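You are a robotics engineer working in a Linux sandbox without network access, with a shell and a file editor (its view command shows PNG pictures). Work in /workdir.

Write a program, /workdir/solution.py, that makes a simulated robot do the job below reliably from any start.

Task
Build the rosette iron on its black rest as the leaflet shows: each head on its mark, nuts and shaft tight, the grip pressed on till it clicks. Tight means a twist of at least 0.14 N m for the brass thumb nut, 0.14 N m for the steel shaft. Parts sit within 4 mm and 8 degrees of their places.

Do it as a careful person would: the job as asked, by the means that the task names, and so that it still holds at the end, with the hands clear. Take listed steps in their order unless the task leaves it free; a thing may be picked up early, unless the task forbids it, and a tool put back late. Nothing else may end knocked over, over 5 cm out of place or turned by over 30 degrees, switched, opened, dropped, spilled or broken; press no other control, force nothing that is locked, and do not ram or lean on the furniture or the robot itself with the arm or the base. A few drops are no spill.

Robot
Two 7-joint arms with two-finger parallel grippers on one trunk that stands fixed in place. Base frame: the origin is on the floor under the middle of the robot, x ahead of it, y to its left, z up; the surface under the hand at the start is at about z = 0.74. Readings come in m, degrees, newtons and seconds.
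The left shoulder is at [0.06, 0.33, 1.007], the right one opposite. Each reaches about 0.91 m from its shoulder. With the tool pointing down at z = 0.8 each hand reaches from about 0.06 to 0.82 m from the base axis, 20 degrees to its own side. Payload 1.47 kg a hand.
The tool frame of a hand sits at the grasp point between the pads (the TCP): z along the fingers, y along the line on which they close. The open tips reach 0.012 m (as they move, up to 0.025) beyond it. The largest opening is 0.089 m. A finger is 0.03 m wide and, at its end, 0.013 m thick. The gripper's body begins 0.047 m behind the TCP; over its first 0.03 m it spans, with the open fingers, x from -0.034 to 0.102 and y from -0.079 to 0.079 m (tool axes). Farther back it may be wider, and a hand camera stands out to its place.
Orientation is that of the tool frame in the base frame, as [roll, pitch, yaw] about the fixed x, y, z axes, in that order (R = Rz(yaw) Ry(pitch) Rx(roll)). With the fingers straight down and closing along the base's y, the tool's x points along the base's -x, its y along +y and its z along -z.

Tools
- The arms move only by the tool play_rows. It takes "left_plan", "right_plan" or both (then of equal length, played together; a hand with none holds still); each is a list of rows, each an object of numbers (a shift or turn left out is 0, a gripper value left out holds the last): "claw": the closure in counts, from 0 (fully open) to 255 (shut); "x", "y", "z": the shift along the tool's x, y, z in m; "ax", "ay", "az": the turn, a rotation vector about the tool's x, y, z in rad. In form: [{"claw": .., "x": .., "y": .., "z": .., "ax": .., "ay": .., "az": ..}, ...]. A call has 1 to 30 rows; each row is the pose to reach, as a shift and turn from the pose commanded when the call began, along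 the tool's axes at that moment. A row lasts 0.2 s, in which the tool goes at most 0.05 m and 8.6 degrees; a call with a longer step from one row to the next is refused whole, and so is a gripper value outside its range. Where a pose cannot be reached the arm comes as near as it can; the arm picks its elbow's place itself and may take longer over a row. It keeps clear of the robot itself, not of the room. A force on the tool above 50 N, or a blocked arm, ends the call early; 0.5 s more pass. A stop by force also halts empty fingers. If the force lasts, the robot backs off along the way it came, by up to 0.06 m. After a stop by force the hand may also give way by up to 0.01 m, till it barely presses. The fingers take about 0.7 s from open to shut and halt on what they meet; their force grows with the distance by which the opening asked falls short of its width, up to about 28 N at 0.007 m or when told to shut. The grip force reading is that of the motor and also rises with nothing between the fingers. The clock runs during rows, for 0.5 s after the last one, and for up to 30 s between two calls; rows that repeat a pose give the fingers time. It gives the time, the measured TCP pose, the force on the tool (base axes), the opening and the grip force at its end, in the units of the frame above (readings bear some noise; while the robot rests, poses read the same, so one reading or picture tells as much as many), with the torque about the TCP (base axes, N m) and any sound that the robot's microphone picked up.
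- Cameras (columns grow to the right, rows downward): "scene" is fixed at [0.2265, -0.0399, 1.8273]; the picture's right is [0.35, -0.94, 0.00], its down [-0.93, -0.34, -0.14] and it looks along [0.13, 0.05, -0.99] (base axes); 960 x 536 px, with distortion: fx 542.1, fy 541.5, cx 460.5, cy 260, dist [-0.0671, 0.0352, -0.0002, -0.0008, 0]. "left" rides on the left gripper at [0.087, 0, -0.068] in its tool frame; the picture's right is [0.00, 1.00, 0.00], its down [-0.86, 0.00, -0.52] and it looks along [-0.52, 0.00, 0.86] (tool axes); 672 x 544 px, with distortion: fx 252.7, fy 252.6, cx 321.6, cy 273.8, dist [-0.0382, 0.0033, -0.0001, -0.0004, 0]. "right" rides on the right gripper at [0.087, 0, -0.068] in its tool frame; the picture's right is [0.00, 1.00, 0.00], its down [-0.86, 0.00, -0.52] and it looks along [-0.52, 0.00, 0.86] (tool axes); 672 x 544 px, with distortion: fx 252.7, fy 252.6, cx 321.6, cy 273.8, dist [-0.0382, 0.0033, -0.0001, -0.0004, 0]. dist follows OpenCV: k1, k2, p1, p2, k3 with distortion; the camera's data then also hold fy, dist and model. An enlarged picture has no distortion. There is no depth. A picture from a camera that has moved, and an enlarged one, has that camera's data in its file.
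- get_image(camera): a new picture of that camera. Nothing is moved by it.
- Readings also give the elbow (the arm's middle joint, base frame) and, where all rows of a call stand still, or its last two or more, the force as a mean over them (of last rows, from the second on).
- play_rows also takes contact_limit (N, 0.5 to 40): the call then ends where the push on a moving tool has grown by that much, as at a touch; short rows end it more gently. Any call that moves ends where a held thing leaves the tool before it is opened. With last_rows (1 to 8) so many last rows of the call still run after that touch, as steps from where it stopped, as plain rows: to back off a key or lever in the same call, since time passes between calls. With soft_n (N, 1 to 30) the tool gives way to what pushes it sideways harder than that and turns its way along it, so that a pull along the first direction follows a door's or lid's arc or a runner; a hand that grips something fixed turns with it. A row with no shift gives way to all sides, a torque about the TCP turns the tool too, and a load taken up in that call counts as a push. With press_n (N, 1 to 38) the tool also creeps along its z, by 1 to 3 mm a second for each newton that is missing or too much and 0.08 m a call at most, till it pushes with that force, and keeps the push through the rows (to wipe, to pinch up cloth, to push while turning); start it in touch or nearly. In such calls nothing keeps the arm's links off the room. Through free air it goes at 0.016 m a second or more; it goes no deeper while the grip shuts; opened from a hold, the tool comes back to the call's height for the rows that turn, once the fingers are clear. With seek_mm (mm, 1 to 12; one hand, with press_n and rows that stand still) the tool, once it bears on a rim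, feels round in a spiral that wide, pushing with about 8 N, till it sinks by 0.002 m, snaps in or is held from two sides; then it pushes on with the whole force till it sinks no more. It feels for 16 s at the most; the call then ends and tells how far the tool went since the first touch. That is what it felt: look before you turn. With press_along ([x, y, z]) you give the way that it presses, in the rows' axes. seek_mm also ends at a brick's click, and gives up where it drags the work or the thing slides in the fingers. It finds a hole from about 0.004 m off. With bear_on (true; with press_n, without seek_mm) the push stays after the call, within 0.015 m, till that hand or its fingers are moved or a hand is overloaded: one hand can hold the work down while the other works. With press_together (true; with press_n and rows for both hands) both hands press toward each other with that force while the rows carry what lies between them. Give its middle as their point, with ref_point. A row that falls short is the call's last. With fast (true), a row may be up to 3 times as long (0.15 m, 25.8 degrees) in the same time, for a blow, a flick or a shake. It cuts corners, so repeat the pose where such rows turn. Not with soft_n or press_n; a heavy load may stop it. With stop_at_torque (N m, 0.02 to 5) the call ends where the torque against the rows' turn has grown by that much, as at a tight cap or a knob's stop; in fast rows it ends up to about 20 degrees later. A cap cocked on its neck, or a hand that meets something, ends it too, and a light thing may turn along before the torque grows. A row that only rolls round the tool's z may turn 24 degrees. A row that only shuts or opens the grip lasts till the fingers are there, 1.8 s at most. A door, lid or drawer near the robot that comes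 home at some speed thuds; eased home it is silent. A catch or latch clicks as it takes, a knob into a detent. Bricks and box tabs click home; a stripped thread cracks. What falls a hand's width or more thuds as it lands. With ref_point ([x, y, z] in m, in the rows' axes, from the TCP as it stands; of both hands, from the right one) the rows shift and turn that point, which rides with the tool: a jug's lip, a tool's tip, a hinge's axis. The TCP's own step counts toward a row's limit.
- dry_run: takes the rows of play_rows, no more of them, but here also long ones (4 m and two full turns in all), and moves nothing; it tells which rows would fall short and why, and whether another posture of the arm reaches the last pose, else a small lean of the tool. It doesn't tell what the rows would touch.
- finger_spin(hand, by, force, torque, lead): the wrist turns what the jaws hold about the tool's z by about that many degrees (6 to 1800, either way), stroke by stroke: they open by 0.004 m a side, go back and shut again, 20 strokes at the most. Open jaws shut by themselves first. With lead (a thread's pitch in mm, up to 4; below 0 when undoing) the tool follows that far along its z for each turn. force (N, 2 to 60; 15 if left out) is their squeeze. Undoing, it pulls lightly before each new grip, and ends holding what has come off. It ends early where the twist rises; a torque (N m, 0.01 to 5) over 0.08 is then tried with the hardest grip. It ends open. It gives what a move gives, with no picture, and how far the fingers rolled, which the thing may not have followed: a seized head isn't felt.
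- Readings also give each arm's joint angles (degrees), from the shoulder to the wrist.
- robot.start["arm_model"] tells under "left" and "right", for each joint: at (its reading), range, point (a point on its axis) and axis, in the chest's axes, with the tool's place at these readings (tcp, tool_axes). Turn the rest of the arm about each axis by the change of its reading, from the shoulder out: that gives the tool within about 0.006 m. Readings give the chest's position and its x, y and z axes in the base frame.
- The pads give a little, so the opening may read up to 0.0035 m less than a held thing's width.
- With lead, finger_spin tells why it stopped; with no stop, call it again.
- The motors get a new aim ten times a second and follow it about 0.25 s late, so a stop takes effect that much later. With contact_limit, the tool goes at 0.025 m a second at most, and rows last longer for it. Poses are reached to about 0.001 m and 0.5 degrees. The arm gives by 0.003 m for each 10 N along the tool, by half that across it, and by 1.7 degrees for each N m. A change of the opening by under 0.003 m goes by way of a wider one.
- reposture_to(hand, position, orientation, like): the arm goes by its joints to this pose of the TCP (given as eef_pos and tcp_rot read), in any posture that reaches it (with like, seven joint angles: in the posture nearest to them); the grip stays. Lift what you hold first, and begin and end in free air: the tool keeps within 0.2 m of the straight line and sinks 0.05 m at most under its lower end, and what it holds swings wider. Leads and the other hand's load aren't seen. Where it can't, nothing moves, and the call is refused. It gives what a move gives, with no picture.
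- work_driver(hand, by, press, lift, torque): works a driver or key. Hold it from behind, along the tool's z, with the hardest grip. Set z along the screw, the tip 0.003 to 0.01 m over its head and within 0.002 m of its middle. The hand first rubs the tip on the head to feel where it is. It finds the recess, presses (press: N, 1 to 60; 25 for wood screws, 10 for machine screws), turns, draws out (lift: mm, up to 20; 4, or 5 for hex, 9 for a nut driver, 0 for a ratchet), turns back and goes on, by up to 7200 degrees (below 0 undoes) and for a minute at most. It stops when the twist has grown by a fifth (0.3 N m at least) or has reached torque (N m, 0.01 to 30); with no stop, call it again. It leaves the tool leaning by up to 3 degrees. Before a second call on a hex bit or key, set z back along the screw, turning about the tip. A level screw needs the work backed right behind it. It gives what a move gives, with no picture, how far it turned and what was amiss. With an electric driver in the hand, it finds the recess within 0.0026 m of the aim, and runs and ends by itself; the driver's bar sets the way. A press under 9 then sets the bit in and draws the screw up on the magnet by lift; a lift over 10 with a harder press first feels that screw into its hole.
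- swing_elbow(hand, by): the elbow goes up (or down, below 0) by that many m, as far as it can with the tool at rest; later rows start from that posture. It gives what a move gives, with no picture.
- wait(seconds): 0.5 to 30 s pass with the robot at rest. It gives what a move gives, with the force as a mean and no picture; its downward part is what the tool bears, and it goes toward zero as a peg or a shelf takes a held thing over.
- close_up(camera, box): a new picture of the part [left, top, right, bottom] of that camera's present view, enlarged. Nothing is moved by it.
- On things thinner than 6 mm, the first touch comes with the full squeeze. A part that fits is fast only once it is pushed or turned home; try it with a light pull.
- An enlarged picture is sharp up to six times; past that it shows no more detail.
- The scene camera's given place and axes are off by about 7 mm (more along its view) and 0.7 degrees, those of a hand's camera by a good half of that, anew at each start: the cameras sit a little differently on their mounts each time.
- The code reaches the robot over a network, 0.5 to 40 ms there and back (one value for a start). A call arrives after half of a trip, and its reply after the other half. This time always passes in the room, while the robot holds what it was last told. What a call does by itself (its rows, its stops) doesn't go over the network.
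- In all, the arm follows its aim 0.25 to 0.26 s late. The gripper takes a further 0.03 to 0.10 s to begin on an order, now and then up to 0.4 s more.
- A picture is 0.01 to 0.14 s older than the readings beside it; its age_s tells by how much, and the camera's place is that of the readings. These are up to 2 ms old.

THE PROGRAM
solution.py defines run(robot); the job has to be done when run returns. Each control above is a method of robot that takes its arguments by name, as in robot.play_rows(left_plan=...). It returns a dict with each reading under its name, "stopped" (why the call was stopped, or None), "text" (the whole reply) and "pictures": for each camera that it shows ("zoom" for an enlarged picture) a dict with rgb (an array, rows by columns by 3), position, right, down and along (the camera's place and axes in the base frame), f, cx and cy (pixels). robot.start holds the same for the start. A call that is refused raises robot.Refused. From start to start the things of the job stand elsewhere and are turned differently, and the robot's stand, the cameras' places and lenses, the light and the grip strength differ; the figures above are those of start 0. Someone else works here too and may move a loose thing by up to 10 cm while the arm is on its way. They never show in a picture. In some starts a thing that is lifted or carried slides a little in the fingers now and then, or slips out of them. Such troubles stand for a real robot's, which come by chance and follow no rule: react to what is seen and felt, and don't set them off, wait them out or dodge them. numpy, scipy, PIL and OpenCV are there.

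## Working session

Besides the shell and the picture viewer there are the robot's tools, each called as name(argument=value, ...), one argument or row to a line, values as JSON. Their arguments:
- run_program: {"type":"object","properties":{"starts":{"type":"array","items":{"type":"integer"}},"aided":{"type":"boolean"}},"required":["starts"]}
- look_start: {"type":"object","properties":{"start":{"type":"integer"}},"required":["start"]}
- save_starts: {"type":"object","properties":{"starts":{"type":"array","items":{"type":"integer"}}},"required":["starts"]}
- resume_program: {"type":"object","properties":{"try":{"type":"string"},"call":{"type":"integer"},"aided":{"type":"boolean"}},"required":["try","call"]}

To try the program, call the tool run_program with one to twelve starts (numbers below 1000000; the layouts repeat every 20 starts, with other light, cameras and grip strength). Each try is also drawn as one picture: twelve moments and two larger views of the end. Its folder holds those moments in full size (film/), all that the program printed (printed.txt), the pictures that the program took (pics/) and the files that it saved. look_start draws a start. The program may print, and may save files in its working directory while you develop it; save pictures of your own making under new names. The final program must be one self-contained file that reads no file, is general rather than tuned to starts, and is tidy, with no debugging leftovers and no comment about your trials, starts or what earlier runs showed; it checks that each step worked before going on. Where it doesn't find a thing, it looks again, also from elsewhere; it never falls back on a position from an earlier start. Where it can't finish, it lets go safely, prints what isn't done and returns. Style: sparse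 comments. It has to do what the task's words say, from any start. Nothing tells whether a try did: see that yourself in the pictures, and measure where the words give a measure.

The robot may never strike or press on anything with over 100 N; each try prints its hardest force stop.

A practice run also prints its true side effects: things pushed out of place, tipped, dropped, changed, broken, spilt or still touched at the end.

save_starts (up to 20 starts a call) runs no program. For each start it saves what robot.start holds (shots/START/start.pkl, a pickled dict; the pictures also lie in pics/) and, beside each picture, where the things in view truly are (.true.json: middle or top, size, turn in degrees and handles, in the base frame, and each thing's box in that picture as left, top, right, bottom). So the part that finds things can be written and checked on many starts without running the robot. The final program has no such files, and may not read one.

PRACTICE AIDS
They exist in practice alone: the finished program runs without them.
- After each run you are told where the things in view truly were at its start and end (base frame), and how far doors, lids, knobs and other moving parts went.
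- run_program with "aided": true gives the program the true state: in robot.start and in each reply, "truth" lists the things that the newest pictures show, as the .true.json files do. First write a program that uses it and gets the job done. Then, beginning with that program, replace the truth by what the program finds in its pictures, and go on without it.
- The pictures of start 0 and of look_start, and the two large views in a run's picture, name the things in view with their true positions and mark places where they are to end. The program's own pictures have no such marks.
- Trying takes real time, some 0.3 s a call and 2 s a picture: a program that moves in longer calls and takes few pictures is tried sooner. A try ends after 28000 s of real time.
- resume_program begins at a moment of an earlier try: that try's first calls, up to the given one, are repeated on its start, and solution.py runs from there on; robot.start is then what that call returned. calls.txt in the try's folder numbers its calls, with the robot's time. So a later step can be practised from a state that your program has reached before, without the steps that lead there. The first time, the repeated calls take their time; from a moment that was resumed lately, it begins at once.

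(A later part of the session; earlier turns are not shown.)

View /workdir/v/m.png

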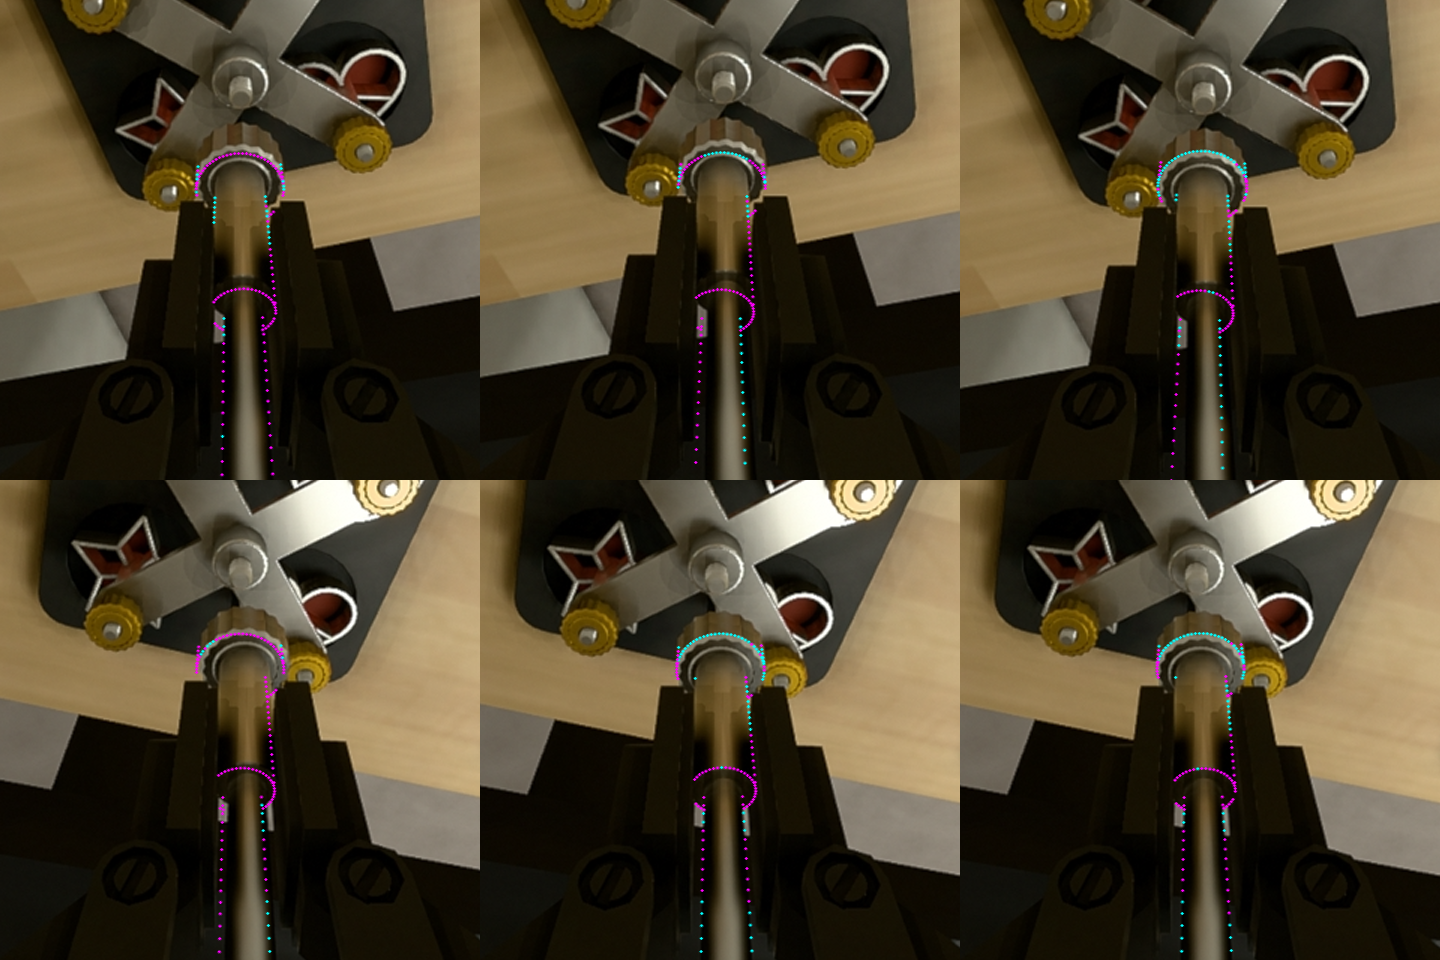

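```bash
cd /workdir && ls && wc -l src/*.py && cat src/d_arm.py
```

```text
cal10.pkl
cal2.pkl
exp
pics
runs
shots
solution.py
src
src_014
src_020
src_027
src_028
src_029
src_030
start0
tools
v
   237 src/a_shapes.py
   174 src/b_vision.py
   262 src/c_find.py
   280 src/d_arm.py
   197 src/e_bench.py
   246 src/f_cell.py
   421 src/g_hands.py
   334 src/h_job.py
    82 src/z_dev.py
  2233 total


# ---------------------------------------------------------------- the arms

GIVE = 0.3 * MM  # along the tool, for each newton

# a point on a screw in the base frame and in the tool's, the screw's axis in the tool's, the opening between strokes,
# and the wrist's range
Stance = namedtuple('Stance', 'centre pivot axis opening low high')


def split_turn(R):
    """A tool's orientation as its yaw and its lean away from straight down (a level rotation vector)."""
    axis = np.cross(-UP, R[:, 2])
    lean = unit(axis) * np.arctan2(np.linalg.norm(axis), -R[2, 2])
    return Pose([0, 0, 0], turn(-lean) @ R).yaw, lean


def join_turn(yaw, lean):
    return turn(lean) @ pointing_down(UP, yaw).R


def as_row(step):
    return dict(zip(('x', 'y', 'z', 'ax', 'ay', 'az'), step.tolist()))


def claw_for(gap):
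    return int(np.clip(round((1 - gap / 0.0888) * 255), 0, 255))


class Arm:
    def __init__(self, robot, hand):
        self.robot, self.hand, self.side = robot, hand, 1 if hand == 'left' else -1
        self.reply = robot.start
        self.model = robot.start['arm_model'][hand]
        self.chest = Pose(robot.start['chest position'], np.array(robot.start['chest axes']).T)
        self.shoulder = self.chest.out(self.model['point'][0])
        self.lens = robot.start['pictures'][hand]
        self.camera = self.pose.inverse() * camera_pose(self.lens)
        self.mount, self.gain = np.zeros(6), wood_balance(self.lens['rgb'])
        self.aim, self.samples = self.pose, 1
        self.wall, self.jaws = np.inf, np.zeros(3)
        self.load = self.rest = self.home = None
        self.source, self.clicked, self.balked = None, False, False
        self.bound_for, self.dead_ends = self.aim, []

    def reading(self, name):
        return self.reply[f'{self.hand}_{name}']

    @property
    def pose(self):
        rotation = Rotation.from_euler('xyz', self.reading('tcp_rot'), degrees=True)
        return Pose(self.reading('eef_pos'), rotation.as_matrix())

    @property
    def parked(self):
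        return np.linalg.norm(self.aim.p - self.home.p) < 0.01

    @property
    def gap(self):
        return self.reading('finger_gap')

    def bearing(self, p):
        return np.arctan2(p[1] - self.shoulder[1], p[0] - self.shoulder[0]) / DEG

    def twist(self, pose):
        """How far the wrist is wound from its middle at this pose."""
        return wrap(split_turn(pose.R)[0] - self.bearing(pose.p))

    def forward(self, angles):
        """The tool's pose, and each joint's axis and place."""
        pose, axes, points = self.chest, [], []
        turns = turn(unit(np.array(self.model['axis'])) * (np.subtract(angles, self.model['at']) * DEG)[:, None])
        for axis, point, R in zip(self.model['axis'], self.model['point'], turns):
            axes.append(pose.R @ axis)
            points.append(pose.out(point))
            pose = pose * Pose(point - R @ point, R)
        return pose * Pose(self.model['tcp'], np.array(self.model['tool_axes']).T), np.array(axes), np.array(points)

    def solve(self, angles, goal, free=1):
        """The nearest joint angles that reach goal, or None."""
        for _ in range(25):
            pose, axes, points = self.forward(angles)
            error = np.r_[goal.p - pose.p, turn_of(goal.R @ pose.R.T)]
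            if np.linalg.norm(error) < 2 * MM:
                return angles
            slopes = np.c_[np.cross(axes, pose.p - points), axes].T * free
            step = slopes.T @ np.linalg.solve(slopes @ slopes.T + 1e-4 * np.eye(6), error) / DEG
            angles = angles + step / max(1, np.abs(step).max() / 20)
        return None

    def strain(self, angles, margin):
        """Above 0 where a joint is near its end, the elbow or wrist nearly straight, or the elbow near the wall."""
        if angles is None:
            return np.inf
        low, high = np.array(self.model['range'], float).T
        low[3:6], high[4] = (22, -115, 6), 115
        _, axes, points = self.forward(angles)
        elbow = points[3, 1] + 0.1 * abs(axes[3, 1]) + 0.045
        return max((low - angles).max(), (angles - high).max(), (elbow - self.wall) / (3 * MM)) + margin

    def posture(self, goal, margin=5):
        """Easy joint angles that reach goal, or None."""
        for swing in (0, 25, -25, 50, -50):
            angles = np.array([-self.side * self.bearing(goal.p), 15, swing, 100, 0, 65, self.side * self.twist(goal)])
            angles = self.solve(angles, goal, [1, 1, 0, 1, 1, 1, 1])
            if self.strain(angles, margin) < 0:
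                return angles
        return None

    def follows(self, poses):
        """Whether the arm gets along these poses from its present posture."""
        angles = np.array(self.reading('joint angles'))
        if abs(angles[2]) > 58 and len(poses) > 6:
            return False
        allowed = max(self.strain(angles, 2) + 0.5, 0)
        for pose in poses:
            angles = self.solve(angles, pose)
            if self.strain(angles, 2) > allowed:
                return False
        return self.strain(angles, 3) < 0 and abs(angles[2]) < 75

    def spare_reach(self, tool):
        """How much farther the arm could stretch at this pose."""
        along = tool.R[:, 2]
        outward = unit(np.cross(np.cross(tool.p - self.shoulder, UP), along))
        return 0.642 - np.linalg.norm(tool.p - 0.247 * along - 0.076 * outward - self.shoulder)

    def call(self, name, **arguments):
        try:
            self.reply = getattr(self.robot, name)(**arguments)
        except self.robot.Refused as refusal:
            raise self.balk(f'was refused a move: {refusal}') from refusal
        stopped = self.reply['stopped']
        self.clicked |= 'snap' in self.reply['text']
        if self.load and (self.gap < 3 * MM or 'left the tool' in (stopped or '')):
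            self.take_aim_from_readings()
            raise Trouble(f'the {self.load.kind} slipped')
        return stopped

    def play(self, rows, **options):
        return self.call('play_rows', **{f'{self.hand}_plan': rows}, **options)

    def take_aim_from_readings(self):
        self.aim, self.samples = self.pose, 1

    def balk(self, why):
        self.take_aim_from_readings()
        self.balked = True
        self.dead_ends.append(self.bound_for)
        return Trouble(f'the {self.hand} arm {why}')

    def dislike(self, tool):
        """How often the arm has balked on its way to about this pose."""
        return sum(np.hypot(*(tool.p - end.p)[:2]) < 0.08 and angle_between(tool, end) < 25 for end in self.dead_ends)

    def refine_aim(self):
        self.samples = min(self.samples + 1, 6)
        off = self.aim.inverse() * self.pose
        self.aim = self.aim * Pose(off.p / self.samples, turn(turn_of(off.R) / self.samples))

    def row(self, pose):
        step = self.aim.inverse() * pose
        return as_row(np.r_[step.p, turn_of(step.R)])

    def path(self, goals, step=0.04):
        """Poses from the present aim by way of the goals, turning the way that the wrist can."""
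        poses = []
        for a, b in zip([self.aim, *goals], goals):
            (_, lean_a), (_, lean_b) = split_turn(a.R), split_turn(b.R)
            yaw_a, yaw_b = (self.bearing(pose.p) + self.twist(pose) for pose in (a, b))

            def at(s):
                R = join_turn(yaw_a + s * (yaw_b - yaw_a), lean_a + s * (lean_b - lean_a))
                return Pose(a.p + s * (b.p - a.p), R)

            swing = 100 * max(angle_between(at(s + 0.01), at(s)) for s in np.linspace(0, 1, 5))
            count = int(np.ceil(max(np.linalg.norm(b.p - a.p) / step, swing / 8.2, 1e-6)))
            poses += [at(s) for s in np.arange(1, count + 1) / count]
        return poses

    @property
    def lag(self):
        return np.linalg.norm(self.pose.p - self.aim.p)

    def move(self, *goals, step=0.04, gap=None, settle=2):
        """Through free air, by way of the goals."""
        poses = self.path(goals, step) + [goals[-1]] * settle
        for part in np.array_split(poses, -(-len(poses) // 21)):
            rows = [self.row(pose) for pose in part]
            if gap is not None:
                rows[0]['claw'] = claw_for(gap)
            stopped = self.play(rows)
            self.aim = part[-1]
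            if stopped or self.lag > 0.025:
                raise self.balk(f'did not get through: {stopped or "it fell short"}')
        if self.lag > (2 if settle else 6) * MM:
            self.play([self.row(self.aim)] * 3)
        if settle and self.lag > 2.5 * MM:
            self.take_aim_from_readings()
            self.move(goals[-1], goals[-1], goals[-1], step=step, settle=0)
        if self.lag > 6 * MM:
            raise self.balk('fell short')
        if settle:
            self.refine_aim()

    def reposture(self, goal):
        angles = self.posture(goal)
        if angles is None:
            angles = self.posture(goal, 0)
        if angles is None:
            raise self.balk(f'cannot reach {goal.p.round(2)}')
        stopped = self.call('reposture_to', hand=self.hand, position=goal.p.tolist(), like=angles.tolist(),
                            orientation=Rotation.from_matrix(goal.R).as_euler('xyz', degrees=True).tolist())
        self.aim, self.samples = goal, 6
        if stopped:
            raise self.balk(f'was stopped: {stopped}')

    def touch(self, goal, limit, step):
        """Straight toward goal till something is felt; tells whether it was."""
        start, poses = self.aim, self.path([goal], step)
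        for part in np.array_split(poses, -(-len(poses) // 30)):
            stopped = self.play([self.row(pose) for pose in part], contact_limit=limit)
            self.aim = part[-1]
            if stopped:
                way = unit(goal.p - start.p)
                self.aim = Pose(start.p + way * ((self.pose.p - start.p) @ way), self.aim.R)
                if self.lag > 2 * MM:
                    self.take_aim_from_readings()
                return True
        return False

    def roll(self, stance, gap, degrees, step, push=0.0, sink=0.0, **options):
        """Centres, sets the fingers, bears down by push and turns clockwise, sinking on the way."""
        count = int(np.ceil(abs(degrees) / step))
        shift = self.aim.into(stance.centre) - stance.pivot
        steps = [np.r_[shift, 0, 0, 0]] * 2
        steps += [np.r_[shift + stance.axis * (push + sink * share), stance.axis * degrees * DEG * share]
                  for share in np.arange(push == 0, count + 1) / count]
        rows = [as_row(step) for step in steps]
        rows[1]['claw'] = claw_for(gap)
        stopped = self.play(rows, ref_point=stance.pivot.tolist(), **options)
        self.aim = self.aim * Pose(stance.pivot + steps[-1][:3], turn(steps[-1][3:])) * Pose(-stance.pivot)
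        if stopped:
            self.take_aim_from_readings()
        return stopped

    def drive(self, stance, degrees, step, push=0.0, pitch=0.0, limit=None):
        """One stroke on a screwed part, from open to open; tells whether the twist reached limit."""
        twist = self.twist(self.aim)
        start = np.clip(twist, stance.low + max(degrees, 0), stance.high + min(degrees, 0))
        back_step = 24 if stance.axis[2] == 1 else 8
        if abs(start - twist) > 1 and self.roll(stance, stance.opening, twist - start, back_step):
            raise Trouble('the open hand was stopped at the screw')
        self.refine_aim()
        options = {'stop_at_torque': limit} if limit else {}
        stopped = self.roll(stance, 0, degrees, step, GIVE * push, pitch * degrees / 360, **options)
        relief = stance.axis * (0 if stopped else -GIVE * push)
        self.play([as_row(relief), as_row(relief) | {'claw': claw_for(stance.opening)}])
        self.aim = self.aim * Pose(relief)
        if stopped and 'torque' not in stopped:
            raise Trouble(f'the turning hand was stopped: {stopped}')
        return bool(stopped)

    def grip(self, gap=0.0):
        self.play([{'claw': claw_for(gap)}])

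    def look(self, points):
        """An enlarged picture that takes in these points."""
        local = (self.pose * self.camera).into(points)
        ray = local[:, :2] / np.maximum(local[:, 2:], 0.02)
        square = np.minimum((ray ** 2).sum(1, keepdims=True), 3)
        ray = ray * (1 + self.lens['dist'][0] * square + self.lens['dist'][1] * square ** 2)
        size = np.array(self.lens['rgb'].shape[1::-1])
        pixels = np.clip(ray * self.lens['f'] + [self.lens['cx'], self.lens['cy']], 0, size)
        half = size / 2 * np.clip(((np.ptp(pixels, axis=0) + 16) / size).max(), 1 / 6, 1)
        middle = np.clip((pixels.min(0) + pixels.max(0)) / 2, half, size - half)
        box = np.round(np.r_[middle - half, middle + half]).astype(int).tolist()
        picture = self.robot.close_up(camera=self.hand, box=box)['pictures']['zoom']
        return View(picture, self.mount, self.gain, camera_pose(picture) * self.camera.inverse(), self.gap)
```

```bash
cd /workdir && cat src/f_cell.py && cat tools/elb.py
```

```text
# ---------------------------------------------------------------- looking round

# how many, least match; in mm: height of the pinch, reach of the tips beyond it, opening before, width;
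# tilts in degrees: up to which it drops onto its foot, at which it lies, from which it overturns, others after a fall
Part = namedtuple('Part', 'count least pinch depth opening width stands lies overturns falls')
PARTS = {'cross': Part(1, 0.35, 11, 4.7, 40, 20, 60, 150, 181, (15,)),
         **{kind: Part(1, 0.38, 32, 12, 36, 12, 33, 112, 181, (15, 127)) for kind in HEADS},
         'guard': Part(1, 0.36, 5, 3.3, 76, 56, 76, 90, 92, (20, 180, 160)),
         'grip': Part(1, 0.29, 58, 18, 48, 27, 5, 87, 181, (70, 105)),
         'shaft': Part(1, 0.32, 47, 9.3, 36, 13, 7, 95, 181, (78, 110)),
         'nut': Part(4, 0.26, 6, 4, 36, 21, 55, 90, 102, (25, 45, 135, 155, 180))}

# where along its axis a fallen part catches the eye, and how far from there it is sought, in mm
ANCHORS = {**dict.fromkeys(HEADS, ([7], 22)), 'cross': ([15], 54), 'guard': ([5], 14), 'grip': ([42], 14),
           'shaft': (range(14, 90, 14), 8)}


class Cell:
    """The two arms, and what they have seen of the bench."""

    def __init__(self, robot):
        self.robot = robot
        self.arms = [Arm(robot, hand) for hand in ('left', 'right')]
        self.bench = None

    def set_up(self):
        for arm in self.arms:
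            arm.reposture(pointing_down([0.44, arm.pose.p[1] + 0.08 * arm.side, 1.04], 90 * arm.side))
        self.bench = Bench(self.spot_rest())
        for arm, away in zip(self.arms, (0.34, -0.48)):
            arm.home = pointing_down([0.42, self.bench.rest.p[1] + away, 1.04], 0)
            arm.wall = self.bench.high[1] - 5 * MM
        for arm in self.arms[::-1]:
            self.take_turn(arm)
            self.set_camera(arm)
            for place in self.beat(arm):
                self.take_stock(self.look_over(arm, place, 0.35, -80 * arm.side))
        self.bench.rest = self.arms[0].rest

    def spot_rest(self):
        for shift in (0, -0.06, 0.12):
            for arm in self.arms:
                arm.move(Pose(arm.aim.p + [shift, 0, 0], arm.aim.R))
                rest = find_rest(arm.look(arm.aim.out(lattice(np.eye(3), 300, 300, 0, step=0.3) + [-0.1, 0, 0.3])))
                if rest is not None:
                    return rest
        raise Trouble('the rest was not found')

    def set_camera(self, arm):
        rest, views = self.bench.rest, []
        yaw = arm.bearing(rest.p)
        corners = rest.out(lattice(np.eye(3), 80, 80, 0, step=0.08))
        for swing, lean, ahead, aside, height in ((-80, 0, 0, 0, 0.13), (-40, 0, 0, 0.1, 0.2), (0, 0, -0.07, 0, 0.26),
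                                                  (0, 22, -0.03, 0, 0.17), (40, 0, 0, -0.1, 0.2), (80, 0, 0, 0, 0.13)):
            tool = pointing_down(rest.p + height * UP, yaw - swing * arm.side, lean)
            tool = Pose(tool.out([ahead, -aside * arm.side, 0]), tool.R)
            while arm.spare_reach(tool) < 0.02:
                tool.p -= 0.01 * unit((tool.p - arm.shoulder) * [1, 1, 0])
            self.travel(arm, tool, gap=0.088)
            views.append(arm.look(corners))
        arm.mount, arm.rest, _ = calibrate(views)

    def beat(self, arm, shift=0.0):
        """Places from over which an arm sees its side of the bench."""
        return [self.bench.rest.p + [dx - 0.04 + shift, (dy + shift) * arm.side, 0]
                for dx, dy in ((0, 0.09), (0.2, 0.09), (0.2, 0.33), (0, 0.33))]

    def other(self, arm):
        return self.arms[arm is self.arms[0]]

    def park(self, arm):
        if not arm.parked:
            self.travel(arm, arm.home)

    def take_turn(self, arm):
        self.park(self.other(arm))

    def leeway(self, arm, points):
        """How far these points keep to the arm's side of the other hand's home."""
        return (arm.side * (np.atleast_2d(points)[:, 1] - self.other(arm).home.p[1])).min()

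    def free_arm(self, arm):
        """Gives an arm that could not go on more room, and brings it home by whatever way is open."""
        other = self.other(arm)
        if other.parked:
            with suppress(Trouble):
                other.move(Pose(other.home.p + [-0.04, 0.03 * other.side, 0.12], other.home.R))
        for way in (UP, -arm.aim.R[:, 2], unit(arm.home.p - arm.aim.p), UP):
            if arm.aim.p[2] < BENCH + 0.26:
                arm.touch(Pose(arm.aim.p + 0.08 * way, arm.aim.R), 6, 4 * MM)
                arm.take_aim_from_readings()
        try:
            self.park(arm)
        except Trouble:
            if arm.aim.p[2] < self.bench.headroom([arm.aim], arm.load) + 0.04:
                raise
            arm.reposture(arm.home)
        arm.balked = other.balked = False

    def lifted(self, arm, pose, z):
        pose = pose.raised(max(z - pose.p[2], 0))
        for _ in range(12):
            if arm.spare_reach(pose) < 0.008:
                pose.p -= 0.004 * unit((pose.p - arm.shoulder) * [1, 1, 0])
        return pose

    def travel(self, arm, goal, gap=None, beyond=()):
        """Up, across and down; by the joints where the elbow would not follow, there or to the poses beyond."""
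        poses, arm.bound_for = [arm.aim, *arm.path([goal])], goal
        z = self.bench.headroom(poses, arm.load)
        way = [self.lifted(arm, pose, z) for pose in (arm.aim, goal) if pose.p[2] < z - MM] + [goal]
        if arm.load and not any(self.bench.lacks(kind) for kind in set(PARTS) - {'nut', 'guard', arm.load.kind}):
            way = [self.lifted(arm, pose, 0) for pose in self.bench.skim(poses, arm.load)] + [goal]
        if not arm.follows(arm.path([*way, *beyond])):
            if arm.aim.p[2] < z + 0.04:
                arm.move(self.lifted(arm, arm.aim, z + 0.045), settle=0)
            arm.reposture(self.lifted(arm, goal, z + 0.045))
            way = [goal]
        arm.move(*way, gap=gap)

    def choose(self, arm, options, hull, without=None, make=lambda tool: tool):
        """The best of (cost, tool pose, or what make turns into one) that is in reach and has room."""
        crowding, best = self.bench.crowding(hull, without), (CLASH, None)
        for cost, option in sorted(options, key=lambda option: option[0]):
            if cost >= best[0]:
                break
            tool = make(option)
            if (tool is not None and abs(arm.twist(tool)) < 155 and arm.spare_reach(tool) > 0.008
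                    and self.leeway(arm, tool.out([[0, 0, 0], [0, 0, -0.3]])) > 0.2):
                cost += abs(arm.twist(tool)) / 100 + abs(arm.twist(tool) - arm.twist(arm.aim)) / 80 + crowding(tool)
                cost += 8 * arm.dislike(tool)
                if cost < best[0] and arm.posture(tool) is not None:
                    best = cost, tool
        if best[1] is None:
            raise NoRoom(f'the {arm.hand} hand has no room or reach there')
        return best[1]

    def look_over(self, arm, place, distance, yaw):
        """A wide picture from above, with the hand near this yaw."""
        back = Pose(np.array([0.17 * distance, 0, -distance]) - arm.camera.p)
        options = []
        for swing, lean, share in product(range(-180, 180, 20), (0, 12, 24, -12), (0, 0.25, 0.5)):
            tool = pointing_down(place + share * (arm.home.p - place) * [1, 1, 0], yaw + swing, lean) * back
            cramped = max(0.3 - distances([tool.p], [arm.shoulder])[0, 0], 0)
            options.append((abs(swing) / 20 + abs(lean) / 3 + 100 * share + 80 * cramped, tool))
        self.travel(arm, self.choose(arm, options, hand_hull(0.089, 0.02)))
        field = lattice(np.diag([0.8, 1, 1]), 100, 100, 0, step=0.1) * distance / 0.21
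        return arm.look((arm.aim * back.inverse()).out(field))

    def take_stock(self, view, lost=None):
        """Brings the list of loose parts up to date with a picture; gives the odd places if lost stays lost."""
        bench = self.bench
        search = Search(view, bench)
        bench.note_ground(search)
        in_view = [thing for thing in bench.loose if view.sees(thing.bounds(4 * MM)).all()]
        for thing in in_view:
            spread = (2, 2, 0.01, 0.01, 0.01, 3) if thing.pose.tilt < 30 else (3, 3, 3, 4, 4, 4)
            thing.pose = fit([view], thing.shape, thing.pose, spread)[0]
            thing.score = search.belief(thing)
            if thing.score < 1:
                bench.loose.remove(thing)
        for kind in PARTS:
            if kind == 'nut':
                search.hide('brass', [t for t in bench.loose if t.kind == 'grip'] + list(bench.built.values()))
            if sum(thing.kind == kind for thing in bench.built.values()) < PARTS[kind].count:
                self.seek_standing(search, kind, False)
        for faint in in_view:
            if 0.7 < faint.score < 1 and bench.lacks(faint.kind) and not self.rivals(faint):
                bench.loose.append(faint)
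        if lost is None or not bench.lacks(lost):
            return []
        search.ground |= search.on_rest
        self.seek_standing(search, lost, True)
        return self.seek_fallen(search, lost) if bench.lacks(lost) and lost != 'nut' else []

    def seek_standing(self, search, kind, on_rest):
        view, tries = search.view, PARTS[kind].count + 1 + 2 * (kind in Search.DISCS or on_rest)
        reach = {'nut': 4, 'shaft': 11}.get(kind, 7)
        for guess in search.guesses(kind, 12):
            place = view.on_plane(view.project(guess.p), self.bench.level(guess.p))
            rivals = self.rivals(Thing(kind, guess))
            if any(rival.kind == kind for rival in rivals):
                tries -= 1
            elif tries > 0 and self.bench.on_rest(place) == on_rest and not any(rival.score > 1.25 for rival in rivals):
                tries -= 1
                starts = scan([view], SHAPES[kind], [Pose(place, guess.R)], lattice(np.eye(3), reach, reach, 0), 2)
                spread = (6, 6, 0.5, 0.01, 0.01, 6) if kind == 'nut' else (6, 6, 3, 5, 5, 6)
                self.admit(search, Thing(kind, best_fit([view], SHAPES[kind], starts, spread, keep=1)[0]))

    def seek_fallen(self, search, kind):
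        view, bench, part, shape = search.view, self.bench, PARTS[kind], SHAPES[kind]
        known = bench.loose + list(bench.built.values())
        spots = search.patches(Search.DISCS[kind][0], known, 3) if kind in Search.DISCS else search.tangles(known, 4)
        anchors, reach = ANCHORS[kind]
        attitudes = shape.attitudes((0, part.lies, *part.falls), 12 if kind in HEADS else 8)
        found = []
        for place in spots:
            poses = [bench.lay(kind, Pose([*place, 0], R) * Pose(-z * MM * UP)) for R, z in product(attitudes, anchors)]
            poses = [pose for pose in poses if not (shape.period and view.edge_on(pose))]
            starts = scan([view], shape, poses, lattice(np.eye(3), reach, reach, 0, step=2 * MM), 8, 1.0)
            thing = Thing(kind, best_fit([view], shape, starts, (6, 6, 3, 8, 8, 8))[0])
            if not (shape.period and view.edge_on(thing.pose)) and not self.rivals(thing):
                found.append(thing)
        if found:
            self.admit(search, max(found, key=search.belief))
        return spots if bench.lacks(kind) else []

    def rivals(self, thing):
        return [other for other in self.bench.loose if other.covers(thing.middle, 4 * MM)]

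    def admit(self, search, thing):
        thing.score, rivals = search.belief(thing), self.rivals(thing)
        doubts = sum(other.kind == thing.kind and other.covers(thing.middle, 0.01) for other in self.bench.doubted)
        needed = max([1 + 0.3 * doubts - self.bench.leniency[thing.kind]] + [rival.score for rival in rivals])
        if thing.score > needed and search.view.sees(thing.bounds(0)).mean() > 0.9:
            self.bench.loose = [other for other in self.bench.loose if other not in rivals] + [thing]

    def look_for(self, arm, kind, places, yaw=None):
        """Looks over these places, and over whatever is odd there, till a part of this kind turns up."""
        yaw = split_turn(arm.aim.R)[0] if yaw is None else yaw
        known, seen = sum(thing.kind == kind for thing in self.bench.loose), np.zeros((0, 2))
        queue = [(np.array([*place[:2], BENCH]), 0.34) for place in places]
        while queue and self.bench.lacks(kind) and sum(thing.kind == kind for thing in self.bench.loose) <= known:
            place, distance = queue.pop(0)
            if distances(seen, [place]).min(initial=1) > (0.1 if distance > 0.3 else 0.03):
                seen = np.vstack([seen, place[:2]])
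                with suppress(NoRoom):
                    odd = self.take_stock(self.look_over(arm, place, distance, yaw), kind)
                    queue += [(np.r_[spot, BENCH], 0.24) for spot in odd[:2] if distance > 0.3]

    def candidates(self, kind):
        """The loose parts of this kind; it looks again if it knows of none."""
        sweeps = (0.0, 80, 0.0), (-0.05, -40, 0.12), (0.07, 0, 0.22)
        for (shift, yaw, leniency), arm in product(sweeps, self.arms[::1 if kind in HEADS else -1]):
            if not any(thing.kind == kind for thing in self.bench.loose):
                self.bench.leniency = Counter({kind: leniency})
                self.take_turn(arm)
                self.look_for(arm, kind, self.beat(arm, shift), yaw * arm.side)
        self.bench.leniency.clear()
        found = [thing for thing in self.bench.loose if thing.kind == kind]
        if not found:
            self.bench.doubted.clear()
            raise Lost(f'the {kind} was not found')
        return found
import sys,re; sys.path.insert(0,'/workdir/tools')
from ja import *
pat=re.compile(r'\[(\d+) \d+\]\s+([lr]) (\w+) (\d+) (\{.*?\})?\s*\[([-\d. ]+)\] \[([-\d., ]+)\] F .* q \[([-\d, ]+)\](.*)')
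def moves(runs):
    for f in sorted(glob.glob(f'/workdir/runs/{runs}_*/trace.txt')):
        run=f.split('/')[-2]; last={}
        for l in open(f):
            m=pat.match(l)
            if not m: continue
            p=Pose(np.array(m[6].split(),float)*MM,Rotation.from_euler('xyz',np.array(m[7].split(','),float),degrees=True).as_matrix()); q=np.array(m[8].split(','),float)
            if m[2] in last: yield run,int(m[1]),m[2],m[3],int(m[4]),last[m[2]],(p,q),m[9]
            last[m[2]]=(p,q)
r=R(); r.start=pickle.load(open('/workdir/shots/0/start.pkl','rb')); ARMS={a.hand[0]:a for a in Job(r).arms}
def swivel(arm,q):
    _,ax,pt=arm.forward(q); s,e,w=pt[1],pt[3],pt[5]; u=unit(w-s); v=unit(e-s-u*((e-s)@u)); up=unit(UP-u*u[2]); return np.arctan2(-arm.side*np.cross(up,v)@u,v@up)/DEG
if __name__=='__main__':
    out=[]
    for run,n,h,name,rows,(p0,q0),(p1,q1),txt in moves('0[23][0-9]'):
        if name!='play_rows' or np.linalg.norm(p1.p-p0.p)<0.1: continue
        arm=ARMS[h]; arm.aim=p0; q=q0
        for pose in arm.path([p1]):
            q=arm.solve(q,pose)
            if q is None: break
        if q is not None: out.append((run,n,h,rows,p0,q0,p1,q1,q,'leant' in txt))
    pickle.dump([(a,b,c,d,e.p,e.R,f,g.p,g.R,h,i,j) for a,b,c,d,e,f,g,h,i,j in out],open('/tmp/elb.pkl','wb'))
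    D=np.array([ARMS[o[2]].side*(swivel(ARMS[o[2]],o[7])-swivel(ARMS[o[2]],o[8]))*ARMS[o[2]].side for o in out])
    print(len(out),np.percentile(D,[0,1,5,25,50,75,95,99,100]))
    for k in np.argsort(-np.abs(D))[:40]:
        run,n,h,rows,p0,q0,p1,q1,q,ln=out[k]; a=ARMS[h]
        print(run[1:3],run[9:],n,h,rows,p0.p.round(2),p1.p.round(2),q0.astype(int)[:6],q1.astype(int)[:6],'model q3',int(q[2]),'sw',[int(swivel(a,x)) for x in (q0,q1,q)],'LEANT'*ln)
```

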